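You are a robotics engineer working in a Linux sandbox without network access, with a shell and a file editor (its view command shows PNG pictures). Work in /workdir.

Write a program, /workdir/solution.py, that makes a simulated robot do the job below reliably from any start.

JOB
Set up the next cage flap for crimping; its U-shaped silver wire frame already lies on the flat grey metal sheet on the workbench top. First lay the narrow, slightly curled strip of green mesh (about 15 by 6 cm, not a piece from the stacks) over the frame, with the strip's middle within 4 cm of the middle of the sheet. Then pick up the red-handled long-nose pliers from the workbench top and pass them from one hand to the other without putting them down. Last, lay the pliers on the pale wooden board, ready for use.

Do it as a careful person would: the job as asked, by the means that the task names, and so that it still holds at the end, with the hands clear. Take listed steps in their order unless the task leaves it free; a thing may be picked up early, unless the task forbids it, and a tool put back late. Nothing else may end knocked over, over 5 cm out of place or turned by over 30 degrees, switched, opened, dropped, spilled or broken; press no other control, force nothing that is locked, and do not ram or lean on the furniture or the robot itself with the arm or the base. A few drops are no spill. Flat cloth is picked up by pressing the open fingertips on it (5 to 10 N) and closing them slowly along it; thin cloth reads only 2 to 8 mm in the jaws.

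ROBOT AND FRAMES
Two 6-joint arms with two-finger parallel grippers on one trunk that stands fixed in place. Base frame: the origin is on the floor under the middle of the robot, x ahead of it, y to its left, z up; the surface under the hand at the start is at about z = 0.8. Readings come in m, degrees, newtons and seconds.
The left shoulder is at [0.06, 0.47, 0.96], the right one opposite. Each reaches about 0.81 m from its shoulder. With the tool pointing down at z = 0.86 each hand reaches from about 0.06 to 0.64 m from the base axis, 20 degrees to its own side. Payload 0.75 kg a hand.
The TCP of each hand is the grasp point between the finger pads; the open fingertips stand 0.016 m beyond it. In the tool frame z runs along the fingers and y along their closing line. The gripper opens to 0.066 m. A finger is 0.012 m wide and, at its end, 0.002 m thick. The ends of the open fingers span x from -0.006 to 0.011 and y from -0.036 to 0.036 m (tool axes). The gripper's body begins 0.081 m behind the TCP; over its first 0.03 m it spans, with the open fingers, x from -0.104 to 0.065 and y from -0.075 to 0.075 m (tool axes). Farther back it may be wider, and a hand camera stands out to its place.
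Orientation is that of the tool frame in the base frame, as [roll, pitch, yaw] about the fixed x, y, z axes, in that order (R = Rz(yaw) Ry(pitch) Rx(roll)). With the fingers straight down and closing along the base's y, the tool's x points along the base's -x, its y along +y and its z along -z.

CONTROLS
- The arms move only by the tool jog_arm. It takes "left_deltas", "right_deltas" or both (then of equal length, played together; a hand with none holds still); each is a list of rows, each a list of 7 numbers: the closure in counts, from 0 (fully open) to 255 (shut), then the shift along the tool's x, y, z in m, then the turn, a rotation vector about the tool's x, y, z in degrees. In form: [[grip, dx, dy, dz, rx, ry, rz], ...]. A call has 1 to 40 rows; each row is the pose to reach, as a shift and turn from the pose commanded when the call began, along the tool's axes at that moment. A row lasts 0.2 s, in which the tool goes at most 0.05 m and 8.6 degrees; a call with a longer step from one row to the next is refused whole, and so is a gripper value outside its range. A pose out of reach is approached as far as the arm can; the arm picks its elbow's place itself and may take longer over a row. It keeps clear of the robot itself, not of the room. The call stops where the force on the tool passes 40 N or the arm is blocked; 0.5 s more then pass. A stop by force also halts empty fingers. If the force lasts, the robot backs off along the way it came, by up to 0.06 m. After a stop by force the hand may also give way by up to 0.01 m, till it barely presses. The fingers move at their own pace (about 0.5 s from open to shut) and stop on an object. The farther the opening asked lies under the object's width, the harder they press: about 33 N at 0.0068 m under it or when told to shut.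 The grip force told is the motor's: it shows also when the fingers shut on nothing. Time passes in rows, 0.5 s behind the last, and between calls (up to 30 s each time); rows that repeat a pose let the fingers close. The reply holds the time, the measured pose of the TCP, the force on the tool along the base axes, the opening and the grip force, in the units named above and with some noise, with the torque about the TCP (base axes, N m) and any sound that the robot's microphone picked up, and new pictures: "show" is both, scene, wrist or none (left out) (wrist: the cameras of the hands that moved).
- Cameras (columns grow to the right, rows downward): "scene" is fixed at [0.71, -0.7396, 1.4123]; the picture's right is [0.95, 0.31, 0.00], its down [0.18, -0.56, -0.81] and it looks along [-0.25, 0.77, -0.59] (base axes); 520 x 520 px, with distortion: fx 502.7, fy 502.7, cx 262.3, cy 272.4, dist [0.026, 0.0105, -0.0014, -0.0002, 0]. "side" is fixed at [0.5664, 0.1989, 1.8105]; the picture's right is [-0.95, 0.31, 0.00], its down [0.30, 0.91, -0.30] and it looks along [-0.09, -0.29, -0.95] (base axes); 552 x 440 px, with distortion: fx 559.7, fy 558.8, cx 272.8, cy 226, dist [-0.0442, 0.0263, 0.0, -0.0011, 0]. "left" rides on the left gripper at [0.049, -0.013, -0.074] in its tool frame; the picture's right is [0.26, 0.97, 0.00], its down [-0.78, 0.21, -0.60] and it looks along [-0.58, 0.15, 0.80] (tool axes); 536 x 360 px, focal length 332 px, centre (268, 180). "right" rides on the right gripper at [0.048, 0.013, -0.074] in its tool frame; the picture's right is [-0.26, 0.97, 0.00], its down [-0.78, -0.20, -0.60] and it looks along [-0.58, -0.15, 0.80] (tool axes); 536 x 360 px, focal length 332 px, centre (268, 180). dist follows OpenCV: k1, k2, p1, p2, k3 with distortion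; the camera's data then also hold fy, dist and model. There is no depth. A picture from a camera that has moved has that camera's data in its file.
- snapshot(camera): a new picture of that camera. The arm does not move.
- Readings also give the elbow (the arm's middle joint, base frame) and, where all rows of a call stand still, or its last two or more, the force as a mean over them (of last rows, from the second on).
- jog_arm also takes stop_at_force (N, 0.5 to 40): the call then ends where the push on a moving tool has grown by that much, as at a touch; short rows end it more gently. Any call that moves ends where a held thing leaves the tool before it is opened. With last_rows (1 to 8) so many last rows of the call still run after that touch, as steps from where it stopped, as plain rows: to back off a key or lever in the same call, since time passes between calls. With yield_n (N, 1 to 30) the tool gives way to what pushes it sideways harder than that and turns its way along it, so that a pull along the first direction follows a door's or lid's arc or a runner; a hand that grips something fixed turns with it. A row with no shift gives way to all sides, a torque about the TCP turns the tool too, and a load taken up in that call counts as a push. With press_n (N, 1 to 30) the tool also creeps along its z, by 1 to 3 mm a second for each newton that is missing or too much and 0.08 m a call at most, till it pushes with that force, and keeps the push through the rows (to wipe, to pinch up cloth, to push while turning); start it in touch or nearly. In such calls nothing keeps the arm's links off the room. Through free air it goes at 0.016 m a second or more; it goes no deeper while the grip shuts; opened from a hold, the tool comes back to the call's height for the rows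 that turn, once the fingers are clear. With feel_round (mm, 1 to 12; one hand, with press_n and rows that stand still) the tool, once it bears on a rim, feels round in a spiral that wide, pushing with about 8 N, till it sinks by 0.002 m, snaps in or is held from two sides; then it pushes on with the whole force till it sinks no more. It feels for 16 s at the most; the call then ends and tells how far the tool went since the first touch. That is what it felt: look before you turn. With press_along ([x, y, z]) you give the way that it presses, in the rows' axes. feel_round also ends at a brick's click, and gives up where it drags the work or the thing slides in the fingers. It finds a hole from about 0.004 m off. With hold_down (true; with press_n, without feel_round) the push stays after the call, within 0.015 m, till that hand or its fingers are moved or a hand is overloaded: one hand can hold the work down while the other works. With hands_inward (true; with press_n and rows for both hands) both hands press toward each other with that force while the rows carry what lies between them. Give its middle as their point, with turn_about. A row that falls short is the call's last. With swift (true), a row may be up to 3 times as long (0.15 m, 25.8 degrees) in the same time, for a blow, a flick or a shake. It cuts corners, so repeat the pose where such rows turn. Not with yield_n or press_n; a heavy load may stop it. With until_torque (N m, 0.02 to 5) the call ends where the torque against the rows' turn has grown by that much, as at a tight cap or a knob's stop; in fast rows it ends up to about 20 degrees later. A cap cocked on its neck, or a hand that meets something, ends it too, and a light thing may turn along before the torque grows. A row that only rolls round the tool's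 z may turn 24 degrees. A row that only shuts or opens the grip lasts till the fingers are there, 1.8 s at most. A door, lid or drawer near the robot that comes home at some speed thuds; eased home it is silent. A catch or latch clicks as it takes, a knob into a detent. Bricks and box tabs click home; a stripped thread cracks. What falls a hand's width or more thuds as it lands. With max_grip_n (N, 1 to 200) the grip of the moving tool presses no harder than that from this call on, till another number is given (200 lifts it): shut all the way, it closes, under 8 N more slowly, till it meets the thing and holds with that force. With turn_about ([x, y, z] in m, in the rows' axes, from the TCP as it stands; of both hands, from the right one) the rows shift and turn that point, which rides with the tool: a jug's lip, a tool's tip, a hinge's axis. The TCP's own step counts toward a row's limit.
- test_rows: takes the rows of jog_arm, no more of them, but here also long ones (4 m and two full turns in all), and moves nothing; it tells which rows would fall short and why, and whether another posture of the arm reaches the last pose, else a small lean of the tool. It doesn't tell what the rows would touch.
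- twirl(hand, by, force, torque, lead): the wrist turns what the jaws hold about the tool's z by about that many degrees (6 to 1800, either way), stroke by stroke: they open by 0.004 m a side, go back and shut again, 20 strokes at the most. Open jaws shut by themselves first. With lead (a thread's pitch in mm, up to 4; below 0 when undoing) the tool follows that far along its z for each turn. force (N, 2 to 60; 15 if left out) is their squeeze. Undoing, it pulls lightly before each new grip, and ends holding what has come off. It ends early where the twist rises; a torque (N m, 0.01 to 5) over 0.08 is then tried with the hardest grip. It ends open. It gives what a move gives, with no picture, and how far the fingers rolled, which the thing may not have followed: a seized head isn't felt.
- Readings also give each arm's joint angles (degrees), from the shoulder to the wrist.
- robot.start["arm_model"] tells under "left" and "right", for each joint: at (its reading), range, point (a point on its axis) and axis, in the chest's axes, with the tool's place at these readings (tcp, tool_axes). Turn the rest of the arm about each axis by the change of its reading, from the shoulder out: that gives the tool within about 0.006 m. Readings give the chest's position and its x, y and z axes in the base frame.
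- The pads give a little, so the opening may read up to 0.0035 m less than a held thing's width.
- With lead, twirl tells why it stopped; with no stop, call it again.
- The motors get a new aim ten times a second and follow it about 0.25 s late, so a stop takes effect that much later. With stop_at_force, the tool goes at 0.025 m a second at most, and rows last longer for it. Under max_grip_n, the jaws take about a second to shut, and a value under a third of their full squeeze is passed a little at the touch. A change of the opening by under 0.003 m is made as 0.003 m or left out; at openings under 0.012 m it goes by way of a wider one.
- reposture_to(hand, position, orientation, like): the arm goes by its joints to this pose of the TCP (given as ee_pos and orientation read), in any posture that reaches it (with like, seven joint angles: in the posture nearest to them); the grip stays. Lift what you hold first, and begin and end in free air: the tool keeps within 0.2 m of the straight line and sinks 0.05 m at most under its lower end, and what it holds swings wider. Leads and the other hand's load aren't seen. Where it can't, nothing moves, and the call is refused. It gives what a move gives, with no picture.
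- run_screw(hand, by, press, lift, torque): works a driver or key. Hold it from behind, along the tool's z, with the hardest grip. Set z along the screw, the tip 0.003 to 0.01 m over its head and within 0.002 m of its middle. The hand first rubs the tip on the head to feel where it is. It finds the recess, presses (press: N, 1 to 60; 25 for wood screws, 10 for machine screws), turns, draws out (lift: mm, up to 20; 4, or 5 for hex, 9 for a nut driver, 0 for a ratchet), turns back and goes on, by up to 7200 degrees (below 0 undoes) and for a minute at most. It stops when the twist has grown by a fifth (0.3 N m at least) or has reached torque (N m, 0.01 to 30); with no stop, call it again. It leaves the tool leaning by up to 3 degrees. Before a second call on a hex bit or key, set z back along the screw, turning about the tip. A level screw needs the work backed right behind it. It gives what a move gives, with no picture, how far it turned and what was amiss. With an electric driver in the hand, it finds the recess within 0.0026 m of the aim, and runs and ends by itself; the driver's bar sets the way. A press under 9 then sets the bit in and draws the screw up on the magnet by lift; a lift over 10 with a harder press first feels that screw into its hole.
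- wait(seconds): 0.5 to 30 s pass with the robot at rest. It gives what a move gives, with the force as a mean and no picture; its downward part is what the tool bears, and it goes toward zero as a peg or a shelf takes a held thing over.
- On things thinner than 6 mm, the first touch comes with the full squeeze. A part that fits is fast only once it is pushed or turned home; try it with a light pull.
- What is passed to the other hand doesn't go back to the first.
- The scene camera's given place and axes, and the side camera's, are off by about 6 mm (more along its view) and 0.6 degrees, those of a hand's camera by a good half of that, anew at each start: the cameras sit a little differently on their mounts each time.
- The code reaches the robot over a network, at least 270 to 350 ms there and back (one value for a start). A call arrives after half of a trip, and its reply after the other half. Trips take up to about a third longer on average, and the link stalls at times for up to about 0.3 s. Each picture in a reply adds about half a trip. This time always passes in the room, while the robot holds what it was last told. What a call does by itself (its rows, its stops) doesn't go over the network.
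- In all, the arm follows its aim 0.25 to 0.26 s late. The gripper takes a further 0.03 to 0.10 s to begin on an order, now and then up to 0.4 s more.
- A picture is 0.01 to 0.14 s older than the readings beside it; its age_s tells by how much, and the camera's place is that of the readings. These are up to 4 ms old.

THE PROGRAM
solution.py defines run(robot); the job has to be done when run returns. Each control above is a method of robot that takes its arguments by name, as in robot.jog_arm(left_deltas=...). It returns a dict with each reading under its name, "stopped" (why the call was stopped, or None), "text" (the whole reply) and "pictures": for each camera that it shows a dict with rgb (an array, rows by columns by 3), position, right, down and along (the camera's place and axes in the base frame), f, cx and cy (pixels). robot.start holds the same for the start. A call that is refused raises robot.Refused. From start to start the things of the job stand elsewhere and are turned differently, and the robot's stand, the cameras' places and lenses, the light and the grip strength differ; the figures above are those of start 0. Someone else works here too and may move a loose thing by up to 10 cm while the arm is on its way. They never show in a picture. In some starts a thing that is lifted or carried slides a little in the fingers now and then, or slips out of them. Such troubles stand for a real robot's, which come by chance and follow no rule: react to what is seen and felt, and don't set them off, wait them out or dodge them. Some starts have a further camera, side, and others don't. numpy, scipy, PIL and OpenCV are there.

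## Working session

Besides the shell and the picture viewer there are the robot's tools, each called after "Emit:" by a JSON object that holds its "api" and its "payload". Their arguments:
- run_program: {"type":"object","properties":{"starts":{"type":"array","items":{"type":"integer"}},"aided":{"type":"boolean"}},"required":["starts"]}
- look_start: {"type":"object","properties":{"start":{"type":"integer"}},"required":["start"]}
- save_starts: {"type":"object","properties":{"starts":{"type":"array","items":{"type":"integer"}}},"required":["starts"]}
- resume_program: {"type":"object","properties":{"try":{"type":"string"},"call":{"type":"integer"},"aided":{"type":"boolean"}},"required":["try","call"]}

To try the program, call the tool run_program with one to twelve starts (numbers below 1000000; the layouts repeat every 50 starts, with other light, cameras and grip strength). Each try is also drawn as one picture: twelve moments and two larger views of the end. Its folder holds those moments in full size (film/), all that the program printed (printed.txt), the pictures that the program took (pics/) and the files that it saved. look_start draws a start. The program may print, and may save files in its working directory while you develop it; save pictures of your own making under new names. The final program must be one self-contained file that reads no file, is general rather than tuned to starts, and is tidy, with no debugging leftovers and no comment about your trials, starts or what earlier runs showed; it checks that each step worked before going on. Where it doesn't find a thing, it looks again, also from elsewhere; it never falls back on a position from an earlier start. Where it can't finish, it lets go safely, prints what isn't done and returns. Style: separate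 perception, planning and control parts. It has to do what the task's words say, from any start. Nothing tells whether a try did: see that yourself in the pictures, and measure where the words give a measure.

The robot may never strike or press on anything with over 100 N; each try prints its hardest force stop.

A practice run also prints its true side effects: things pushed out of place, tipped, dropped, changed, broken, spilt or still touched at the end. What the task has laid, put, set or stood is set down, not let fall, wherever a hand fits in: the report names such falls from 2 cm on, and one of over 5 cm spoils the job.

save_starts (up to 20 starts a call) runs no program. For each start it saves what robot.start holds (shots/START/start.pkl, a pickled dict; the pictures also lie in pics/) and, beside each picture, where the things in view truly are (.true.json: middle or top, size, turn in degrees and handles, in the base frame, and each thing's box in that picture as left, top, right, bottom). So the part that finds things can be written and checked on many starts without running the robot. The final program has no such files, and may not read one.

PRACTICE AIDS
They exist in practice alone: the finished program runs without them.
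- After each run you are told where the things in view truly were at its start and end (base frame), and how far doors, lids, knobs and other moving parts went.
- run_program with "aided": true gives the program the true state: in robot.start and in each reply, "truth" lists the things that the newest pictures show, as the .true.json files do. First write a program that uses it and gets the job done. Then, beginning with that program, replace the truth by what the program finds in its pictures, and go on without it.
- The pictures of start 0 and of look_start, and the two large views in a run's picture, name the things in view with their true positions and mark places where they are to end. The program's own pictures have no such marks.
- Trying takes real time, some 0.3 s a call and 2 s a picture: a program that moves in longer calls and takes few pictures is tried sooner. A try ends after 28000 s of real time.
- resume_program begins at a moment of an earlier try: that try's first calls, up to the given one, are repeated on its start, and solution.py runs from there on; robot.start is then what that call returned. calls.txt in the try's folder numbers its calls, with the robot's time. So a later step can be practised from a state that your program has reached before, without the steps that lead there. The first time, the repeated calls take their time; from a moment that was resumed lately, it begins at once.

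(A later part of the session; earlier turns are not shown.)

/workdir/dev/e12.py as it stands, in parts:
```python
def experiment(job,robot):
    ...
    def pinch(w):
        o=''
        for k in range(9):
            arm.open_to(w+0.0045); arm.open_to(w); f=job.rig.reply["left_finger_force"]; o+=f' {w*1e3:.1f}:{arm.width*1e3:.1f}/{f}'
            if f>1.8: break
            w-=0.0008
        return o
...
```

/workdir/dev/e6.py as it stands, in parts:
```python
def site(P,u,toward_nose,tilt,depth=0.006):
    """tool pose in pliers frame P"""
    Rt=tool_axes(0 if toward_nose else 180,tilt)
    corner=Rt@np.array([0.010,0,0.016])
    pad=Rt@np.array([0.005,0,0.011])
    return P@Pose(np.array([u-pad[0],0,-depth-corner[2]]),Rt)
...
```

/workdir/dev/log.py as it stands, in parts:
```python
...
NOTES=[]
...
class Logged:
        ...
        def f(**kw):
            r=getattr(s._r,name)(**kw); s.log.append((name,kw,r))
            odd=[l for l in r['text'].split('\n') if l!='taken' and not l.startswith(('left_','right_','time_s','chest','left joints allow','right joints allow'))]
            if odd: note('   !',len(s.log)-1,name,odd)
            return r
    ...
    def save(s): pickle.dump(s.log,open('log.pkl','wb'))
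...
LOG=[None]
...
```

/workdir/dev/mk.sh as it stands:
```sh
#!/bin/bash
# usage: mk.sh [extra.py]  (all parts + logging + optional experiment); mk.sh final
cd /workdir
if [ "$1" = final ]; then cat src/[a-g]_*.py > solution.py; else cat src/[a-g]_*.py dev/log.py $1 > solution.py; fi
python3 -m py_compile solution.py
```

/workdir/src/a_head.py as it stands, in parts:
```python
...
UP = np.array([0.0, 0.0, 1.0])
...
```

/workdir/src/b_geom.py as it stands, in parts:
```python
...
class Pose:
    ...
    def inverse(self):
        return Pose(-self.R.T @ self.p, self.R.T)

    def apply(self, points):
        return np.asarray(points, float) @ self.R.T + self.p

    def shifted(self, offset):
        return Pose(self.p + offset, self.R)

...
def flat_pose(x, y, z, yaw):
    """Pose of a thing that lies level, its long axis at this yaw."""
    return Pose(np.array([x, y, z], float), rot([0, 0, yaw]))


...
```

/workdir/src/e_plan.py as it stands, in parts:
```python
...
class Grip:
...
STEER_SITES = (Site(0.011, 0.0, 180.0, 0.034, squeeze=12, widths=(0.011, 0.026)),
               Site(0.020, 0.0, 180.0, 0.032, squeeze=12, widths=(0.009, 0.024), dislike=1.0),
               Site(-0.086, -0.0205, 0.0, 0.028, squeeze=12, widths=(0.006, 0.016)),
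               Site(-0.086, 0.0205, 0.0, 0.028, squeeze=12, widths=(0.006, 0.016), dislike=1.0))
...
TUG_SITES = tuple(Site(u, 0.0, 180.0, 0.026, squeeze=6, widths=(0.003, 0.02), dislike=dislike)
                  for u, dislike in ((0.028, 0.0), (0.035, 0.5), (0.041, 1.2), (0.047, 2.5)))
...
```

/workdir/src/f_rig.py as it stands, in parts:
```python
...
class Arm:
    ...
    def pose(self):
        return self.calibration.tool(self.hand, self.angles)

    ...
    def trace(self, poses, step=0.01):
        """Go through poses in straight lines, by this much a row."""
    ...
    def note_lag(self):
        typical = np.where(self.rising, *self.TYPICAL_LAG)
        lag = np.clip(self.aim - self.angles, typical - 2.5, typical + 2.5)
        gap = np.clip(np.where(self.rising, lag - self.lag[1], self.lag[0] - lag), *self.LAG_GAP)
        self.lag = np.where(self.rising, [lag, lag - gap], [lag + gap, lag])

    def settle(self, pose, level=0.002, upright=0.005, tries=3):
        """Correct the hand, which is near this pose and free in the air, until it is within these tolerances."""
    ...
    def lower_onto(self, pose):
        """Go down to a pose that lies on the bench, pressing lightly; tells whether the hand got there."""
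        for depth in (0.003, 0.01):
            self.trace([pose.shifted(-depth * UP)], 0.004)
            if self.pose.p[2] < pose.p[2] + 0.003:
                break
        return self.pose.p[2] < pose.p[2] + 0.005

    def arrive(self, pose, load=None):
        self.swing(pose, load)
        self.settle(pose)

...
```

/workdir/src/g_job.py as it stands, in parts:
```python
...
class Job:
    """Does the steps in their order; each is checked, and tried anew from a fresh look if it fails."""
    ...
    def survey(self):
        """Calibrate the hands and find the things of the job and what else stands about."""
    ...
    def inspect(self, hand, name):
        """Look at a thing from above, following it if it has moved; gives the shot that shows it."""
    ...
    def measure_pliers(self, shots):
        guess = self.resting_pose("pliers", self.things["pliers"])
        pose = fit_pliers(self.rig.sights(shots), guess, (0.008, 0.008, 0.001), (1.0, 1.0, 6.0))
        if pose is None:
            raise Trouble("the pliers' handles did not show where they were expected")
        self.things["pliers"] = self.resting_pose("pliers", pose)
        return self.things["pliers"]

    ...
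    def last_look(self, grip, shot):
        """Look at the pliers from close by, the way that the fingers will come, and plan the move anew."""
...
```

Emit:
{"api": "run_program", "payload": {"starts": [9,11,13,22,39]}}

```text
start 9: the program ran to its end; ended at 241 s after 113 calls; force stops 0; side effects: none; picture: runs/035_start9/film.png
truly, at the start (base frame, m): curled fifteen by six centimetre mesh panel middle [0.384, -0.058, 0.807], turned 57.0 degrees; zinc sheet middle [0.41, -0.23, 0.801], turned -90.0 degrees; long-nose pliers middle [0.673, -0.04, 0.807], turned 136.0 degrees; cage base board middle [0.354, 0.159, 0.807], turned 96.0 degrees; wire frame middle [0.451, -0.209, 0.803], turned -90.0 degrees; bottle cap middle [0.589, -0.431, 0.995], turned -70.0 degrees; water bottle middle [0.589, -0.431, 0.899], turned -70.0 degrees
truly, at the end (base frame, m): curled fifteen by six centimetre mesh panel middle [0.402, -0.218, 0.81], turned 0.0 degrees; zinc sheet middle [0.41, -0.23, 0.801], turned -90.0 degrees; long-nose pliers middle [0.364, 0.162, 0.822], turned 97.0 degrees; cage base board middle [0.356, 0.159, 0.807], turned 96.0 degrees; wire frame middle [0.451, -0.209, 0.803], turned -90.0 degrees; bottle cap middle [0.589, -0.431, 0.995], turned -70.0 degrees; long-nose pliers handle middle [0.344, 0.139, 0.822], turned to 0.5 degrees (shut 0.0, open 30.0); water bottle middle [0.589, -0.431, 0.899], turned -70.0 degrees
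truly, parts that move: long-nose pliers handle turns from 0 (shut) to 30 (open) degrees: 0 at the start, 0 to 0.5 on the way, 0.5 at the end; row of wire tips turns from 0 (shut) to 120 (open) degrees: -0 at the start, -0 to -0 on the way, -0 at the end; row of wire tips turns from 0 (shut) to 120 (open) degrees: -0 at the start, -0 to -0 on the way, -0 at the end; row of wire tips turns from 0 (shut) to 120 (open) degrees: -0 at the start, -0 to -0 on the way, -0 at the end; row of wire ends turns from 0 (shut) to 100 (open) degrees: -0 at the start, -0 to -0 on the way, -0 at the end; row of wire tips turns from 0 (shut) to 120 (open) degrees: -0 at the start, -0 to -0 on the way, -0 at the end
Done: the strip lies over the frame, and the pliers changed hands and lie on the board.

start 11: the program ran to its end; ended at 405 s after 161 calls; force stops 0; side effects: nose pliers was dragged, not carried; picture: runs/035_start11/film.png
truly, at the start (base frame, m): curled fifteen by six centimetre mesh panel middle [0.392, 0.009, 0.807], turned 122.0 degrees; zinc sheet middle [0.41, -0.18, 0.801], turned -90.0 degrees; long-nose pliers middle [0.721, 0.0, 0.807], turned 129.0 degrees; cage base board middle [0.352, 0.238, 0.807], turned 82.0 degrees; wire frame middle [0.451, -0.159, 0.803], turned -90.0 degrees; bottle cap middle [0.589, -0.381, 0.995], turned -70.0 degrees; finished mesh flap middle [0.598, 0.344, 0.822], turned 138.0 degrees; finished mesh flap middle [0.597, 0.352, 0.829], turned 138.0 degrees; finished mesh flap middle [0.601, 0.346, 0.825], turned 137.0 degrees; finished mesh flap middle [0.602, 0.354, 0.836], turned 139.0 degrees; finished mesh flap middle [0.594, 0.343, 0.812], turned 136.0 degrees; finished mesh flap middle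 [0.597, 0.356, 0.832], turned 134.0 degrees; finished mesh flap middle [0.59, 0.349, 0.815], turned 135.0 degrees; finished mesh flap middle [0.592, 0.345, 0.808], turned 137.0 degrees; finished mesh flap middle [0.591, 0.361, 0.819], turned 131.0 degrees; finished mesh flap middle [0.591, 0.348, 0.802], turned 131.0 degrees
truly, at the end (base frame, m): curled fifteen by six centimetre mesh panel middle [0.406, -0.167, 0.81], turned 179.0 degrees; zinc sheet middle [0.41, -0.18, 0.801], turned -90.0 degrees; long-nose pliers middle [0.761, -0.004, 0.807], turned 156.0 degrees; cage base board middle [0.352, 0.238, 0.807], turned 82.0 degrees; bottle cap middle [0.589, -0.381, 0.995], turned -70.0 degrees; wire frame middle [0.451, -0.159, 0.803], turned -90.0 degrees; water bottle middle [0.589, -0.381, 0.899], turned -70.0 degrees
truly, parts that move: long-nose pliers handle turns from 0 (shut) to 30 (open) degrees: 0 at the start, 0 to 0 on the way, -0 at the end; row of wire ends turns from 0 (shut) to 100 (open) degrees: -0 at the start, -0 to -0 on the way, -0 at the end; row of wire tips turns from 0 (shut) to 120 (open) degrees: -0 at the start, -0 to -0 on the way, -0 at the end; row of wire tips turns from 0 (shut) to 120 (open) degrees: -0 at the start, -0 to -0 on the way, -0 at the end; row of wire tips turns from 0 (shut) to 120 (open) degrees: -0 at the start, -0 to -0 on the way, -0 at the end; row of wire tips turns from 0 (shut) to 120 (open) degrees: -0 at the start, -0 to -0 on the way, -0 at the end; row of wire tips turns from 0 (shut) to 120 (open) degrees: -0 at the start, -0 to -0 on the way, -0 at the end; row of wire ends turns from 0 (shut) to 100 (open) degrees: 0 at the start, 0 to 0 on the way, 0 at the end
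Trying again: the right hand was stopped: stopped in row 40 (right hand): the held thing left the tool; the commanded pose is now the measured one.
Trying again: the left hand was stopped: stopped in row 4 (left hand): the held thing left the tool; the commanded pose is now the measured one.
Trying again: the pliers lie out of reach.
Trying again: the left hand reads 0 mm on the pliers.
Trying again: the pliers lie out of reach.
Trying again: the pliers lie out of reach.
Trying again: the pliers lie out of reach.
Trying again: the pliers lie out of reach.
Not done: pass the pliers from hand to hand; lay the pliers on the board. In the end the pliers lie out of reach.

start 13: the program ran to its end; ended at 248 s after 112 calls; force stops 0; side effects: none; picture: runs/035_start13/film.png
truly, at the start (base frame, m): curled fifteen by six centimetre mesh panel middle [0.308, -0.078, 0.807], turned -164.0 degrees; zinc sheet middle [0.41, -0.28, 0.801], turned -90.0 degrees; long-nose pliers middle [0.712, -0.034, 0.807], turned -151.0 degrees; cage base board middle [0.38, 0.1, 0.807], turned 0.0 degrees; wire frame middle [0.451, -0.259, 0.803], turned -90.0 degrees; bottle cap middle [0.589, -0.481, 0.995], turned -70.0 degrees; water bottle middle [0.589, -0.481, 0.899], turned -70.0 degrees; mesh square middle [0.741, 0.083, 0.848], turned -90.0 degrees; mesh square middle [0.742, 0.083, 0.846], turned -90.0 degrees; mesh square middle [0.742, 0.083, 0.844], turned -90.0 degrees; spike stand middle [0.726, 0.083, 0.867], turned -90.0 degrees; mesh square middle [0.742, 0.083, 0.842], turned -90.0 degrees; finished mesh flap middle [0.598, 0.244, 0.822], turned 138.0 degrees; mesh square middle [0.743, 0.083, 0.84], turned -90.0 degrees; mesh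 square middle [0.742, 0.083, 0.838], turned -91.0 degrees; finished mesh flap middle [0.601, 0.246, 0.825], turned 137.0 degrees
truly, at the end (base frame, m): curled fifteen by six centimetre mesh panel middle [0.399, -0.268, 0.81], turned 179.0 degrees; zinc sheet middle [0.41, -0.28, 0.801], turned -90.0 degrees; long-nose pliers middle [0.385, 0.092, 0.822], turned 4.0 degrees; cage base board middle [0.38, 0.1, 0.807], turned 0.0 degrees; wire frame middle [0.452, -0.258, 0.803], turned -90.0 degrees; bottle cap middle [0.589, -0.481, 0.995], turned -70.0 degrees; long-nose pliers handle middle [0.362, 0.114, 0.822], turned to 0.1 degrees (shut 0.0, open 30.0); water bottle middle [0.589, -0.481, 0.899], turned -70.0 degrees
truly, parts that move: row of wire tips turns from 0 (shut) to 120 (open) degrees: -0 at the start, -0 to -0 on the way, -0 at the end; long-nose pliers handle turns from 0 (shut) to 30 (open) degrees: 0 at the start, 0 to 0.6 on the way, 0.1 at the end; row of wire tips turns from 0 (shut) to 120 (open) degrees: -0 at the start, -0 to -0 on the way, -0 at the end; row of wire tips turns from 0 (shut) to 120 (open) degrees: -0 at the start, -0 to -0 on the way, -0 at the end; row of wire tips turns from 0 (shut) to 120 (open) degrees: -0 at the start, -0 to -0 on the way, -0 at the end; row of wire tips turns from 0 (shut) to 120 (open) degrees: -0 at the start, -0 to -0 on the way, -0 at the end; row of wire ends turns from 0 (shut) to 100 (open) degrees: -0 at the start, -0 to -0 on the way, -0 at the end; row of wire tips turns from 0 (shut) to 120 (open) degrees: -0 at the start, -0 to -0 on the way, -0 at the end
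Done: the strip lies over the frame, and the pliers changed hands and lie on the board.

start 22: the program ran to its end; ended at 274 s after 111 calls; force stops 0; side effects: none; picture: runs/035_start22/film.png
truly, at the start (base frame, m): curled fifteen by six centimetre mesh panel middle [0.427, -0.029, 0.807], turned 106.0 degrees; zinc sheet middle [0.46, -0.23, 0.801], turned -90.0 degrees; long-nose pliers middle [0.729, -0.002, 0.807], turned -139.0 degrees; cage base board middle [0.353, 0.202, 0.807], turned -68.0 degrees; wire frame middle [0.501, -0.209, 0.803], turned -90.0 degrees; bottle cap middle [0.639, -0.431, 0.995], turned -70.0 degrees
truly, at the end (base frame, m): curled fifteen by six centimetre mesh panel middle [0.449, -0.22, 0.81], turned -180.0 degrees; zinc sheet middle [0.46, -0.23, 0.801], turned -90.0 degrees; long-nose pliers middle [0.751, 0.017, 0.807], turned -140.0 degrees; cage base board middle [0.353, 0.202, 0.807], turned -68.0 degrees; wire frame middle [0.501, -0.209, 0.803], turned -90.0 degrees; bottle cap middle [0.639, -0.431, 0.995], turned -70.0 degrees
truly, parts that move: long-nose pliers handle turns from 0 (shut) to 30 (open) degrees: 0 at the start, 0 to 0 on the way, 0 at the end; row of wire tips turns from 0 (shut) to 120 (open) degrees: -0 at the start, -0 to -0 on the way, -0 at the end; row of wire tips turns from 0 (shut) to 120 (open) degrees: -0 at the start, -0 to -0 on the way, -0 at the end; row of wire tips turns from 0 (shut) to 120 (open) degrees: -0 at the start, -0 to -0 on the way, -0 at the end; row of wire tips turns from 0 (shut) to 120 (open) degrees: -0 at the start, -0 to -0 on the way, -0 at the end; row of wire tips turns from 0 (shut) to 120 (open) degrees: -0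 at the start, -0 to -0 on the way, -0 at the end; row of wire tips turns from 0 (shut) to 120 (open) degrees: -0 at the start, -0 to -0 on the way, -0 at the end; row of wire tips turns from 0 (shut) to 120 (open) degrees: -0 at the start, -0 to -0 on the way, -0 at the end
Trying again: the right hand was stopped: stopped in row 4 (right hand): the held thing left the tool; the commanded pose is now the measured one.
Trying again: the pliers lie out of reach.
Trying again: the pliers lie out of reach.
Trying again: the pliers lie out of reach.
Trying again: the pliers lie out of reach.
Not done: pass the pliers from hand to hand; lay the pliers on the board. In the end the pliers lie out of reach.

start 39: the program ran to its end; ended at 249 s after 108 calls; force stops 0; side effects: none; picture: runs/035_start39/film.png
truly, at the start (base frame, m): curled fifteen by six centimetre mesh panel middle [0.493, -0.065, 0.807], turned -35.0 degrees; zinc sheet middle [0.41, -0.23, 0.801], turned -90.0 degrees; long-nose pliers middle [0.673, 0.001, 0.807], turned -38.0 degrees; cage base board middle [0.329, 0.274, 0.807], turned 70.0 degrees; wire frame middle [0.451, -0.209, 0.803], turned -90.0 degrees; bottle cap middle [0.589, -0.431, 0.995], turned -70.0 degrees; water bottle middle [0.589, -0.431, 0.899], turned -70.0 degrees; long-nose pliers handle middle [0.671, 0.033, 0.807], turned to 0.0 degrees (shut 0.0, open 30.0)
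truly, at the end (base frame, m): curled fifteen by six centimetre mesh panel middle [0.4, -0.219, 0.81], turned 179.0 degrees; zinc sheet middle [0.41, -0.23, 0.801], turned -90.0 degrees; long-nose pliers middle [0.332, 0.258, 0.822], turned 72.0 degrees; cage base board middle [0.329, 0.274, 0.807], turned 70.0 degrees; long-nose pliers handle middle [0.304, 0.246, 0.822], turned to 0.3 degrees (shut 0.0, open 30.0); wire frame middle [0.451, -0.209, 0.803], turned -90.0 degrees; bottle cap middle [0.589, -0.431, 0.995], turned -70.0 degrees; water bottle middle [0.589, -0.431, 0.899], turned -70.0 degrees
truly, parts that move: long-nose pliers handle turns from 0 (shut) to 30 (open) degrees: 0 at the start, 0 to 0.3 on the way, 0.3 at the end; row of wire tips turns from 0 (shut) to 120 (open) degrees: -0 at the start, -0 to -0 on the way, -0 at the end; row of wire tips turns from 0 (shut) to 120 (open) degrees: -0 at the start, -0 to -0 on the way, -0 at the end; row of wire tips turns from 0 (shut) to 120 (open) degrees: -0 at the start, -0 to -0 on the way, -0 at the end; row of wire tips turns from 0 (shut) to 120 (open) degrees: -0 at the start, -0 to -0 on the way, -0 at the end; row of wire ends turns from 0 (shut) to 100 (open) degrees: -0 at the start, -0 to -0 on the way, -0 at the end; row of wire ends turns from 0 (shut) to 100 (open) degrees: 0 at the start, 0 to 0 on the way, 0 at the end
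Done: the strip lies over the frame, and the pliers changed hands and lie on the board.
```

```bash
cd /workdir; grep -A14 last_look runs/035_start22/notes.txt | head -24 | cut -c1-200;  echo; grep -A9 last_look runs/035_start11/notes.txt | cut -c1-200; grep -B6 -A3 "row 40" runs/035_start11/notes.txt | cut -c1-200
```

```text
58 last_look [r (0.041, 0.0) t54 k0] . -> Move 12.7 [r (0.035, 0.0) t57 k0] (0.656,-0.077,0.807 y-139 t0) 
60 swing (0.679,-0.057,0.858 y-139 t57) -> None err [ 5.1 -0.1  1.4] dz -5.1 0.6 F [-23.8, -10.5, 6.8] e34 p19
61 trace [1] 0.005 -> None err [ 0.7 -2.2 -1.1] dz 0.0 0.3 F [-21.7, -11.7, 6.1] e29 p19
62 trace [1] 0.005 -> None err [-1.7  0.2  0.8] dz 0.9 0.3 F [-27.9, -14.2, 6.8] e27 p20
63 trace [1] 0.004 -> None err [-3.   0.5 -0.8] dz 3.0 0.5 F [-23.4, -11.8, 9.5] e27 p18
   ! 64 jog_arm ['stopped in row 4 (right hand): the held thing left the tool; the commanded pose is now the measured one']
64 squeeze 6 RAISED the right hand was stopped: stopped in row 4 (right hand): the held thing left the tool; the commanded pose is now the measured one
67 trace [2] 0.008 -> None err [6.8 1.2 3.8] dz -7.8 0.9 F [25.0, 12.4, -8.5] e46 p15
69 trace [2] 0.008 -> None err [3.9 0.1 2.8] dz -4.8 0.7 F [20.4, 11.2, -6.4] e57 p16
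70 swing (0.240,-0.330,1.080 y180 t10) -> None err [ 1.2 -0.7 -5.3] dz 5.4 1.6 F [10.0, 6.5, 6.8] e94 p101
71 swing (0.595,-0.067,0.895 y-145 t40) -> None err [6.3 0.9 3.5] dz -6.7 0.9 F [-18.5, -15.0, 0.8] e50 p35
72 search [1] . -> <(0.741,-0.001,0.807 y-140 t0) 0.8229> red_cue
72 measure_pliers [1] -> (0.738,-0.004,0.807 y-139 t0) 
73 swing (0.270,0.080,0.961 y-114 t20) -> None err [2.9 0.9 9.8] dz -10.2 1.0 F [-0.9, -1.8, -9.1] e47 p66
74 search [1] . -> <(0.350,0.198,0.815 y110 t0) 0.6986> board_cue

77 last_look [l (0.035, 0.0) t50 k10] . -> Move 13.3 [l (0.035, 0.0) t50 k10] (0.642,0.071,0.807 y140 t0) 
79 swing (0.666,0.050,0.859 y140 t50) -> None err [-0.4  1.4  0.4] dz 0.0 0.3 F [-27.3, 14.4, 3.0] e28 p30
80 trace [1] 0.005 -> None err [-0.5  1.5  0.3] dz 0.2 0.4 F [-29.0, 16.6, 2.9] e24 p30
81 trace [1] 0.004 -> None err [-1.4  0.8 -0.6] dz 1.4 0.2 F [-14.4, 8.9, 5.8] e23 p28
82 squeeze 6 -> None w8.9
   ! 83 jog_arm ['stopped in row 4 (left hand): the held thing left the tool; the commanded pose is now the measured one']
83 trace [12] 0.008 RAISED the left hand was stopped: stopped in row 4 (left hand): the held thing left the tool; the commanded pose is now the measured one
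86 trace [2] 0.008 -> None err [ 5.8 -2.   4. ] dz -7.0 0.5 F [24.5, -15.8, -6.0] e46 p28
88 trace [2] 0.008 -> None err [ 2.8 -1.2  3.4] dz -4.4 0.6 F [22.4, -13.6, -2.8] e53 p32
89 swing (0.220,0.380,1.080 y180 t10) -> None err [ 3.   0.3 -4.8] dz 5.3 1.7 F [9.9, -5.1, 6.2] e101 p104
--
106 last_look [l (0.047, 0.0) t57 k10] . -> Move 15.0 [l (0.047, 0.0) t57 k10] (0.651,0.047,0.807 y151 t0) 
108 swing (0.667,0.038,0.858 y151 t57) -> None err [ 4.6 -0.3  0.8] dz -4.3 0.8 F [-19.9, 17.5, 6.1] e34 p19
109 trace [1] 0.005 -> None err [ 0.9 -0.1 -0.7] dz -0.3 0.3 F [-23.1, 19.9, 6.1] e29 p19
110 trace [1] 0.004 -> None err [-2.3  1.3  0.2] dz 1.8 0.6 F [-19.6, 19.5, 8.2] e27 p18
111 squeeze 6 -> None w0.1
113 trace [2] 0.008 -> None err [-4.5  0.2 -0.2] dz 3.9 0.7 F [19.7, -16.8, -7.7] e46 p14
115 trace [2] 0.008 -> None err [-5.7 -0.1 -1.1] dz 5.5 0.7 F [17.6, -14.5, -6.7] e57 p16
116 swing (0.220,0.380,1.080 y180 t10) -> None err [ 2.9  3.5 -8.7] dz 9.1 3.0 F [8.9, -6.2, 6.1] e101 p104
117 swing (0.595,0.058,0.894 y144 t40) -> None err [9.4 0.  7.4] dz -11.7 1.1 F [-18.9, 14.7, 1.6] e48 p36
118 search [1] . -> <(0.736,0.001,0.807 y156 t0) 0.7235> red_cue
36 swing (0.395,0.007,0.840 y121 t10) -> None err [-0.8  1.4 -3.1] dz 2.9 0.5 F [4.2, 5.8, 5.7] e36 p76
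37 trace [1] 0.005 -> None err [-0.2 -0.   1.1] dz -1.1 0.2 F [2.7, 2.0, 4.2] e37 p76
38 measure_strip . <0.005 0.03> -> (0.393,0.011,0.813 y122 t0) 
39 trace [1] 0.004 -> None err [ 0.1 -0.3 -1.2] dz 1.2 0.3 F [4.5, 4.8, 5.8] e38 p73
40 squeeze 6 -> None w60.5
41 trace [1] 0.008 -> None err [ 0.4 -1.6  0.8] dz -0.7 0.4 F [-2.0, -3.8, -7.9] e35 p79
   ! 42 jog_arm ['stopped in row 40 (right hand): the held thing left the tool; the commanded pose is now the measured one']
42 swing (0.401,-0.167,0.854 y-0 t10) . RAISED the right hand was stopped: stopped in row 40 (right hand): the held thing left the tool; the commanded pose is now the measured one
44 trace [1] 0.008 -> None err [0.  0.1 1.2] dz -1.2 0.2 F [-13.3, -16.5, 1.0] e58 p74
45 trace [1] 0.004 -> None err [ 0.4 -1.5 -8.8] dz 8.7 0.6 F [7.1, 8.3, 15.8] e58 p73
46 trace [1] 0.004 -> None err [  0.9  -3.2 -15.7] dz 15.6 1.2 F [5.6, 8.7, 22.8] e58 p73
```

```bash
cd /workdir; cat dev/res.py; cat > dev/e20.py <<'E'
def tp(reply):
    t=[t for t in reply['truth'] if t['name']=='long-nose pliers']
    if not t: return None
    t=t[0]; P=flat_pose(*t['centre'],t['yaw']); return flat_pose(*P.apply([0.024,0.0097,0])[:2],0.807,t['yaw'])
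def quiet(f,*a,**k):
    try: f(*a,**k); return ''
    except Trouble as e: return 'L' if 'left the tool' in str(e) else 'S'
def run(robot):
    robot=LOG[0]=Logged(robot)
    try: exp(robot)
    except Exception: print(traceback.format_exc()[-900:])
    finally: robot.save(); open('notes.txt','w').write('\n'.join(NOTES)+'\n')
def exp(robot):
    job=Job(robot); job.survey(); hand='right'
    shot=job.inspect(hand,'pliers'); job.measure_pliers([shot])
    job.last_look(Grip(hand,TUG_SITES[0],50),shot)
    seen=job.things['pliers']; T=tp(robot.snapshot(camera=hand)); bias=seen.p-T.p; dyaw=seen.yaw-T.yaw; home=seen
    def now():
        T=tp(robot.snapshot(camera=hand)) or tp(robot.snapshot(camera='scene'))
        return flat_pose(*T.p+bias,T.yaw+dyaw)
    arm=job.arms[hand]; P=home
    def down(g,dz=0.0):
        tool=(P@g.hold).shifted(dz*UP)
        quiet(arm.open_to,g.site.opening); quiet(arm.open_to,g.site.opening)
        quiet(arm.trace,[arm.pose.shifted(0.02*UP)]); quiet(arm.swing,tool.shifted(0.025*UP))
        arm.trace([tool.shifted(0.02*UP)],0.005); arm.settle(tool.shifted(0.02*UP),0.0015,0.004)
        if dz: arm.trace([tool],0.004); arm.settle(tool,0.002,0.001)
        else: arm.lower_onto(tool)
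        return tool
    out=open('table.txt','w')
    for u,force,dz,tilt in TRIALS:
        rel=home.inverse()@P
        if abs(rel.p[0]-0.01)>0.025 or abs(rel.p[1])>0.02 or abs(rel.yaw)>12:
            g=Grip(hand,STEER_SITES[0],50); down(g); quiet(arm.squeeze,12)
            quiet(arm.trace,[(home@g.hold).shifted(0.002*UP)],0.008); quiet(arm.open_to,0.034); P=now()
        g=Grip(hand,replace(TUG_SITES[0],u=u),tilt); tool=down(g,dz); e=P.R.T@(arm.pose.p-tool.p)*1e3
        s1=quiet(arm.squeeze,force); w=arm.width; ff=job.rig.reply[hand+'_finger_force']; Q=now(); d=(P.inverse()@Q)
        o=f'u{u*1e3:.0f} F{force} dz{dz*1e3:.0f} t{tilt} err {e} | {s1} w{w*1e3:.1f} f{ff:.0f} d {d.p[0]*1e3:.0f},{d.p[1]*1e3:.0f},{d.yaw:.0f}'
        if w>0.002 and d.p[0]>-0.015:
            s2=quiet(arm.trace,[arm.pose.shifted(0.02*P.R[:,0]+0.002*UP)],0.006); R=now(); d=Q.inverse()@R
            o+=f' | {s2} w{arm.width*1e3:.1f} pull {d.p[0]*1e3:.0f},{d.p[1]*1e3:.0f},{d.yaw:.0f}'; Q=R
        P=Q; print(o,file=out,flush=True)
TRIALS=[(u,f,dz,57) for u in (0.028,0.035,0.043) for f in (6,14,200) for dz in (0,0,0.003)]
E
dev/mk.sh dev/e20.py
```

```text
"""usage: res.py RUN exp.py -> solution.py that resumes with RUN's calibration and calls experiment(job, robot)"""
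exec(open('dev/off.py').read())
import subprocess
log,C,V,th=replay(sys.argv[1])
src=open(sys.argv[2]).read()
head=f'''
STATE=np.array({C.state.tolist()})
MOUNTS={{{",".join(f'"{h}":Pose(np.array({C.mounts[h].p.tolist()}),np.array({C.mounts[h].R.tolist()}))' for h in HANDS)}}}
CAMS={[c for c in log[0][2]["pictures"] if c not in HANDS]}
def _run(robot):
    robot.start['pictures']={{c:robot.snapshot(camera=c)['pictures'][c] for c in ['left','right']+CAMS}}
    job=Job(robot); C=job.rig.calibration; C.state=STATE.copy(); C.mounts=MOUNTS; C.shots=[0]; C.learn=lambda *a:None
    for a in job.arms.values(): a.closure=int(round(255*(1-a.width/0.066)))
    sights=job.rig.sights([job.rig.shoot(c) for c in CAMS])
    th={{t['name']:t for t in truth(robot,None)}}
    f=lambda n,z,d=0: flat_pose(*th[n]['centre'][:2],z,th[n]['yaw']+d)
    job.things=dict(sheet=f('zinc sheet',0.802,90),board=f('cage base board',0.815),strip=f('curled fifteen by six centimetre mesh panel',0.8133),pliers=tpl(robot)[0])
    job.clutter=np.zeros(bench_grid(*BENCH_AREA,MAP_STEP/3)[::3,::3].shape[:2])
    experiment(job,robot)
def truth(robot,name):
    out=[]
    for c in CAMS[::-1]:
        out+=robot.snapshot(camera=c)['truth']
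        k=[t for t in out if t['name']==name]
        if k: return k[0]
    return None if name else out
def tpl(robot):
    t=truth(robot,'long-nose pliers')
    if t is None: return None,None
    P=flat_pose(*t['centre'],t['yaw']); return flat_pose(*P.apply([0.024,0.0097,0]),t['yaw']),t.get('tilt')
'''
open('/tmp/exp.py','w').write(head+src)
subprocess.run(['dev/mk.sh','/tmp/exp.py'])
```

Emit:
{"api": "run_program", "payload": {"starts": [15], "aided": true}}

```text
start 15: the program ran to its end; ended at 227 s after 132 calls; force stops 2, the hardest at 40 N; side effects: nose pliers was dragged, not carried; picture: runs/036_start15/film.png
truly, at the start (base frame, m): curled fifteen by six centimetre mesh panel middle [0.418, -0.023, 0.807], turned 3.0 degrees; zinc sheet middle [0.41, -0.23, 0.801], turned -90.0 degrees; long-nose pliers middle [0.656, -0.044, 0.807], turned 177.0 degrees; cage base board middle [0.38, 0.15, 0.807], turned 0.0 degrees; wire frame middle [0.451, -0.209, 0.803], turned -90.0 degrees; bottle cap middle [0.589, -0.431, 0.995], turned -70.0 degrees; water bottle middle [0.589, -0.431, 0.899], turned -70.0 degrees; long-nose pliers handle middle [0.676, -0.069, 0.807], turned to 0.0 degrees (shut 0.0, open 30.0); finished mesh flap middle [0.598, 0.294, 0.822], turned 138.0 degrees; finished mesh flap middle [0.597, 0.302, 0.829], turned 138.0 degrees; finished mesh flap middle [0.601, 0.296, 0.825], turned 137.0 degrees; finished mesh flap middle [0.594, 0.293, 0.812], turned 136.0 degrees; finished mesh flap middle [0.602, 0.304, 0.836], turned 139.0 degrees; finished mesh flap middle [0.597, 0.306, 0.832], turned 134.0 degrees; finished mesh flap middle [0.59, 0.299, 0.815], turned 135.0 degrees; finished mesh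 flap middle [0.592, 0.295, 0.808], turned 137.0 degrees
truly, at the end (base frame, m): curled fifteen by six centimetre mesh panel middle [0.405, -0.018, 0.807], turned 2.0 degrees; zinc sheet middle [0.41, -0.23, 0.801], turned -90.0 degrees; long-nose pliers middle [0.786, -0.045, 0.807], turned 170.0 degrees; cage base board middle [0.38, 0.15, 0.807], turned 0.0 degrees; long-nose pliers handle middle [0.803, -0.071, 0.807], turned to -0.0 degrees (shut 0.0, open 30.0); pail lid middle [0.857, -0.247, 0.988], turned -78.0 degrees; paint pail middle [0.857, -0.247, 0.895], turned -78.0 degrees; square end panel middle [0.888, -0.102, 0.801], turned -50.0 degrees; square end panel middle [0.891, -0.108, 0.803], turned -133.0 degrees; mesh square middle [0.741, 0.133, 0.848], turned -90.0 degrees; mesh square middle [0.742, 0.133, 0.846], turned -90.0 degrees; mesh square middle [0.742, 0.133, 0.844], turned -90.0 degrees; mesh square middle [0.742, 0.133, 0.842], turned -90.0 degrees; mesh square middle [0.743, 0.133, 0.84], turned -90.0 degrees; mesh square middle [0.742, 0.133, 0.838], turned -91.0 degrees; mesh square middle [0.743, 0.132, 0.836], turned -91.0 degrees
truly, parts that move: long-nose pliers handle turns from 0 (shut) to 30 (open) degrees: 0 at the start, 0 to 0 on the way, -0 at the end; row of wire tips turns from 0 (shut) to 120 (open) degrees: -0 at the start, -0 to -0 on the way, -0 at the end; row of wire tips turns from 0 (shut) to 120 (open) degrees: -0 at the start, -0 to -0 on the way, -0 at the end; row of wire tips turns from 0 (shut) to 120 (open) degrees: -0 at the start, -0 to -0 on the way, -0 at the end; row of wire tips turns from 0 (shut) to 120 (open) degrees: -0 at the start, -0 to -0 on the way, -0 at the end; row of wire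 tips turns from 0 (shut) to 120 (open) degrees: -0 at the start, -0 to -0 on the way, -0 at the end; row of wire tips turns from 0 (shut) to 120 (open) degrees: -0 at the start, -0 to -0 on the way, -0 at the end; row of wire tips turns from 0 (shut) to 120 (open) degrees: -0 at the start, -0 to -0 on the way, -0 at the end
ile "solution.py", line 1716, in down
    arm.trace([tool.shifted(0.02*UP)],0.005); arm.settle(tool.shifted(0.02*UP),0.0015,0.004)
    ~~~~~~~~~^^^^^^^^^^^^^^^^^^^^^^^^^^^^^^^
  File "solution.py", line 1673, in g
    try: r=f(self,*a,**k)
           ~^^^^^^^^^^^^^
  File "solution.py", line 1125, in trace
    self.follow([self.calibration.readings_for(self.hand, pose) for pose in path])
    ~~~~~~~~~~~^^^^^^^^^^^^^^^^^^^^^^^^^^^^^^^^^^^^^^^^^^^^^^^^^^^^^^^^^^^^^^^^^^^
  File "solution.py", line 1101, in follow
    self.send(aims)
    ~~~~~~~~~^^^^^^
  File "solution.py", line 1087, in send
    raise Trouble(f"the {self.hand} hand was stopped: {reply['stopped'] or 'out of reach'}")
<run_path>.Trouble: the right hand was stopped: stopped in row 6 (right hand): the force on the tool passed its limit at 40 N (the readings are from after the stop); the commanded pose is now the measured one
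```

```bash
cd /workdir; cat runs/036_start15/table.txt
```

```text
u28 F6 dz0 t57 err [0.  1.3 0.5] |  w12.6 f8 d -1,-0,-1 |  w6.0 pull 3,-1,3
u28 F6 dz0 t57 err [-0.2 -0.2 -1.5] |  w13.3 f6 d -2,-1,-1 | L w0.0 pull -21,4,2
u28 F6 dz3 t57 err [-0.8  0.   0.3] |  w12.9 f5 d 0,-0,-1 |  w12.6 pull 18,1,1
u28 F14 dz0 t57 err [-0.2  0.2 -1.4] |  w13.1 f13 d 0,-1,-1 |  w12.2 pull 17,-1,3
u28 F14 dz0 t57 err [-1.   0.1 -0.8] |  w13.1 f13 d -1,-1,-2 |  w13.1 pull 18,-0,-0
u28 F14 dz3 t57 err [1.7 0.3 0.4] |  w11.5 f13 d -1,-0,-1 |  w11.5 pull 19,-1,1
u28 F200 dz0 t57 err [-0.9  1.4 -1.6] |  w0.0 f21 d -150,-7,-7
```

```bash
cd /workdir; python3 - <<'E'
p='dev/e20.py'; s=open(p).read()
s=s.replace("TRIALS=[(u,f,dz,57) for u in (0.028,0.035,0.043) for f in (6,14,200) for dz in (0,0,0.003)]","TRIALS=[(u,f,dz,57) for u in (0.028,0.035,0.042) for f,dz in ((14,0),(10,0),(14,0.003),(10,0.003),(20,0.003),(14,0))]")
s=s.replace("        rel=home.inverse()@P\n","        rel=home.inverse()@P\n        if rel.p[0]<-0.06: break\n")
s=s.replace("print(traceback.format_exc()[-900:])","print(traceback.format_exc()[-200:])")
open(p,'w').write(s)
E
dev/mk.sh dev/e20.py
```

```text
(no output)
```

Emit:
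{"api": "run_program", "payload": {"starts": [15,28], "aided": true}}

```text
start 15: the program ran to its end; ended at 116 s after 60 calls; force stops 1, the hardest at 40 N; side effects: nose pliers was dragged, not carried; picture: runs/037_start15/film.png
truly, at the start (base frame, m): curled fifteen by six centimetre mesh panel middle [0.418, -0.023, 0.807], turned 3.0 degrees; zinc sheet middle [0.41, -0.23, 0.801], turned -90.0 degrees; long-nose pliers middle [0.656, -0.044, 0.807], turned 177.0 degrees; cage base board middle [0.38, 0.15, 0.807], turned 0.0 degrees; wire frame middle [0.451, -0.209, 0.803], turned -90.0 degrees; bottle cap middle [0.589, -0.431, 0.995], turned -70.0 degrees; water bottle middle [0.589, -0.431, 0.899], turned -70.0 degrees; long-nose pliers handle middle [0.676, -0.069, 0.807], turned to 0.0 degrees (shut 0.0, open 30.0); finished mesh flap middle [0.598, 0.294, 0.822], turned 138.0 degrees; finished mesh flap middle [0.597, 0.302, 0.829], turned 138.0 degrees; finished mesh flap middle [0.601, 0.296, 0.825], turned 137.0 degrees; finished mesh flap middle [0.594, 0.293, 0.812], turned 136.0 degrees; finished mesh flap middle [0.602, 0.304, 0.836], turned 139.0 degrees; finished mesh flap middle [0.597, 0.306, 0.832], turned 134.0 degrees; finished mesh flap middle [0.59, 0.299, 0.815], turned 135.0 degrees; finished mesh flap middle [0.592, 0.295, 0.808], turned 137.0 degrees
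truly, at the end (base frame, m): curled fifteen by six centimetre mesh panel middle [0.418, -0.023, 0.807], turned 3.0 degrees; zinc sheet middle [0.41, -0.23, 0.801], turned -90.0 degrees; long-nose pliers middle [0.684, -0.044, 0.807], turned 178.0 degrees; cage base board middle [0.38, 0.15, 0.807], turned 0.0 degrees; long-nose pliers handle middle [0.704, -0.067, 0.807], turned to 0.0 degrees (shut 0.0, open 30.0); spike stand middle [0.726, 0.133, 0.867], turned -90.0 degrees; mesh square middle [0.741, 0.133, 0.848], turned -90.0 degrees; mesh square middle [0.743, 0.132, 0.836], turned -91.0 degrees; mesh square middle [0.742, 0.133, 0.846], turned -90.0 degrees; mesh square middle [0.742, 0.133, 0.838], turned -91.0 degrees; mesh square middle [0.742, 0.133, 0.844], turned -90.0 degrees; mesh square middle [0.742, 0.133, 0.842], turned -90.0 degrees; mesh square middle [0.743, 0.133, 0.84], turned -90.0 degrees; mesh square middle [0.743, 0.133, 0.83], turned -91.0 degrees; mesh square middle [0.743, 0.133, 0.828], turned -90.0 degrees; mesh square middle [0.742, 0.133, 0.825], turned -90.0 degrees
truly, parts that move: long-nose pliers handle turns from 0 (shut) to 30 (open) degrees: 0 at the start, 0 to 0 on the way, 0 at the end; row of wire tips turns from 0 (shut) to 120 (open) degrees: -0 at the start, -0 to -0 on the way, -0 at the end; row of wire tips turns from 0 (shut) to 120 (open) degrees: -0 at the start, -0 to -0 on the way, -0 at the end; row of wire tips turns from 0 (shut) to 120 (open) degrees: -0 at the start, -0 to -0 on the way, -0 at the end; row of wire tips turns from 0 (shut) to 120 (open) degrees: -0 at the start, -0 to -0 on the way, -0 at the end; row of wire tips turns from 0 (shut) to 120 (open) degrees: -0 at the start, -0 to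 -0 on the way, -0 at the end; row of wire tips turns from 0 (shut) to 120 (open) degrees: -0 at the start, -0 to -0 on the way, -0 at the end; row of wire tips turns from 0 (shut) to 120 (open) degrees: -0 at the start, -0 to -0 on the way, -0 at the end
>.Trouble: the right hand was stopped: stopped in row 3 (right hand): the force on the tool passed its limit at 40 N (the readings are from after the stop); the commanded pose is now the measured one

start 28: the program ran to its end; ended at 462 s after 288 calls; force stops 0; side effects: nose pliers handle is still touched; nose pliers was dragged, not carried; picture: runs/037_start28/film.png
truly, at the start (base frame, m): curled fifteen by six centimetre mesh panel middle [0.29, -0.032, 0.807], turned -14.0 degrees; zinc sheet middle [0.41, -0.23, 0.801], turned -90.0 degrees; long-nose pliers middle [0.673, -0.063, 0.807], turned -179.0 degrees; cage base board middle [0.38, 0.15, 0.807], turned 0.0 degrees; wire frame middle [0.451, -0.209, 0.803], turned -90.0 degrees; finished mesh flap middle [0.597, 0.294, 0.822], turned 138.0 degrees; finished mesh flap middle [0.596, 0.302, 0.829], turned 138.0 degrees; finished mesh flap middle [0.601, 0.296, 0.825], turned 137.0 degrees; finished mesh flap middle [0.594, 0.294, 0.812], turned 136.0 degrees; finished mesh flap middle [0.602, 0.304, 0.836], turned 139.0 degrees; finished mesh flap middle [0.59, 0.3, 0.815], turned 135.0 degrees; finished mesh flap middle [0.597, 0.306, 0.832], turned 134.0 degrees; finished mesh flap middle [0.592, 0.296, 0.808], turned 137.0 degrees; finished mesh flap middle [0.591, 0.298, 0.802], turned 131.0 degrees; finished mesh flap middle [0.591, 0.311, 0.819], turned 131.0 degrees; finished mesh flap middle [0.593,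 0.299, 0.805], turned 133.0 degrees
truly, at the end (base frame, m): curled fifteen by six centimetre mesh panel middle [0.29, -0.032, 0.807], turned -14.0 degrees; zinc sheet middle [0.41, -0.23, 0.801], turned -90.0 degrees; long-nose pliers middle [0.682, -0.059, 0.807], turned -175.0 degrees; cage base board middle [0.38, 0.15, 0.807], turned 0.0 degrees; long-nose pliers handle middle [0.705, -0.081, 0.807], turned to 0.0 degrees (shut 0.0, open 30.0); wire frame middle [0.451, -0.209, 0.803], turned -90.0 degrees; row of wire tips middle [0.741, 0.091, 0.82], turned to -0.0 degrees (shut 0.0, open 120.0); row of wire tips middle [0.742, 0.09, 0.83], turned to -0.0 degrees (shut 0.0, open 120.0); row of wire tips middle [0.742, 0.09, 0.824], turned to -0.0 degrees (shut 0.0, open 120.0); row of wire tips middle [0.742, 0.09, 0.818], turned to 0.0 degrees (shut 0.0, open 120.0); row of wire tips middle [0.743, 0.09, 0.828], turned to -0.0 degrees (shut 0.0, open 120.0); spike stand middle [0.726, 0.133, 0.867], turned -90.0 degrees; mesh square middle [0.742, 0.133, 0.825], turned -90.0 degrees; mesh square middle [0.742, 0.133, 0.821], turned -91.0 degrees; mesh square middle [0.743, 0.133, 0.819], turned -90.0 degrees; mesh square middle [0.742, 0.133, 0.826], turned -90.0 degrees
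truly, parts that move: row of wire tips turns from 0 (shut) to 120 (open) degrees: -0 at the start, -0 to -0 on the way, -0 at the end; row of wire tips turns from 0 (shut) to 120 (open) degrees: -0 at the start, -0 to -0 on the way, -0 at the end; long-nose pliers handle turns from 0 (shut) to 30 (open) degrees: 0 at the start, 0 to 0 on the way, 0 at the end; row of wire tips turns from 0 (shut) to 120 (open) degrees: -0 at the start, -0 to -0 on the way, -0 at the end; row of wire tips turns from 0 (shut) to 120 (open) degrees: -0 at the start, -0 to -0 on the way, -0 at the end; row of wire tips turns from 0 (shut) to 120 (open) degrees: -0 at the start, -0 to -0 on the way, -0 at the end; row of wire tips turns from 0 (shut) to 120 (open) degrees: 0 at the start, 0 to 0 on the way, 0 at the end; row of wire tips turns from 0 (shut) to 120 (open) degrees: -0 at the start, -0 to -0 on the way, -0 at the end
```

```bash
cd /workdir; cat runs/037_start*/table.txt
```

```text
u28 F14 dz0 t57 err [0.3 0.8 0.1] |  w12.2 f12 d -1,-0,-1 |  w7.6 pull 7,1,3
u28 F10 dz0 t57 err [-0.6  0.1 -1.4] | L w0.0 f13 d -34,-0,-1
u28 F14 dz0 t57 err [-0.3 -0.7 -1.9] |  w11.8 f13 d -1,-2,-1 |  w10.6 pull 16,-1,3
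u28 F10 dz0 t57 err [-0.9 -2.3  0.2] |  w11.8 f10 d -0,-3,-1 |  w11.8 pull 20,-1,2
u28 F14 dz3 t57 err [0.8 0.3 0.3] |  w10.6 f14 d -1,1,0 |  w10.6 pull 19,-1,0
u28 F10 dz3 t57 err [ 0.7 -0.  -0.7] |  w11.2 f12 d 0,-1,-1 |  w11.2 pull 19,-0,1
u28 F20 dz3 t57 err [ 0.2  0.6 -0.1] |  w11.2 f16 d 0,-0,-1 |  w10.9 pull 18,-1,1
u28 F14 dz0 t57 err [-0.2 -0.2 -1.9] |  w12.2 f12 d 0,-2,-1 |  w11.5 pull 17,-1,0
u35 F14 dz0 t57 err [-0.9 -0.7 -1.2] |  w10.2 f16 d 0,-2,-2 |  w9.6 pull 18,-1,2
u35 F10 dz0 t57 err [ 0.9  0.8 -2. ] |  w7.0 f14 d -8,-2,0 |  w6.1 pull 16,-0,1
u35 F14 dz3 t57 err [-0.1  1.2  0.1] |  w9.0 f16 d 0,-0,-1 |  w9.0 pull 18,-1,1
u35 F10 dz3 t57 err [ 0.1 -0.8  0.6] | L w0.0 f26 d 0,-1,-3
u35 F20 dz3 t57 err [ 0.7  1.3 -2.7] |  w8.6 f21 d -0,2,-0 |  w8.6 pull 19,-2,-0
u35 F14 dz0 t57 err [ 0.2  1.8 -1.8] |  w8.3 f14 d -5,-1,3 | L w0.0 pull -9,0,0
u42 F14 dz0 t57 err [-0.9  0.3 -1.9] |  w8.3 f12 d 0,-0,-1 | L w0.0 pull -6,-2,4
u42 F10 dz0 t57 err [-1.8 -0.3  0.9] |  w8.3 f10 d -1,-1,-1 |  w8.0 pull 17,-1,3
u42 F14 dz3 t57 err [-0.   0.5 -0.9] |  w6.1 f23 d -1,-2,-1 |  w6.1 pull 18,-0,1
u42 F10 dz3 t57 err [-0.  -0.5  0.2] |  w6.7 f27 d 0,-0,-1 |  w6.4 pull 18,1,1
u42 F20 dz3 t57 err [-0.5  0.2  0.3] |  w6.7 f29 d 0,-0,-1 |  w6.4 pull 19,0,1
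u42 F14 dz0 t57 err [ 0.1 -0.5 -1.9] | L w0.0 f0 d -14,-4,3
```

```bash
cd /workdir; python3 - <<'E'
p='/workdir/src/f_rig.py'; s=open(p).read()
s=s.replace('''    def arrive(self, pose, load=None):''','''    def sink_to(self, pose):
        """Go down to a pose in the air in ever smaller steps, so as not to pass it."""
        for _ in range(5):
            height = self.pose.p[2] - pose.p[2]
            if height < 0.0007:
                break
            self.trace([pose.shifted((0.3 * height if height > 0.003 else 0.0) * UP)], 0.004)
            self.note_lag()

    def arrive(self, pose, load=None):''')
open(p,'w').write(s)
p='dev/e20.py'; s=open(p).read()
s=s.replace('''        if dz: arm.trace([tool],0.004); arm.settle(tool,0.002,0.001)
''','''        if dz: arm.sink_to(tool)
''')
s=s.replace("    out=open('table.txt','w')\n","""    out=open('table.txt','w')
    home=home@flat_pose(0.025,0,0,0)
    g=Grip(hand,TUG_SITES[1],57); tool=down(g); zs=[]
    for d in (0.004,0.008,0.014):
        arm.trace([tool.shifted(-d*UP)],0.003); zs.append((arm.pose.p-tool.p)[2])
    print('bench',np.array(zs)*1e3,file=out); z0=zs[0]
""")
s=s.replace("tool=down(g,dz); e=P.R.T@(arm.pose.p-tool.p)*1e3","tool=down(g,dz+z0); e=P.R.T@(arm.pose.p-tool.p)*1e3; e[2]+=dz*1e3")
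s=s.replace("TRIALS=[(u,f,dz,57) for u in (0.028,0.035,0.042) for f,dz in ((14,0),(10,0),(14,0.003),(10,0.003),(20,0.003),(14,0))]","TRIALS=[(u,14,dz*1e-3,57) for dz in (4,5,3,6,4,5,7,2) for u in (0.030,0.037,0.045)]")
open(p,'w').write(s)
E
dev/mk.sh dev/e20.py
```

```text
(no output)
```

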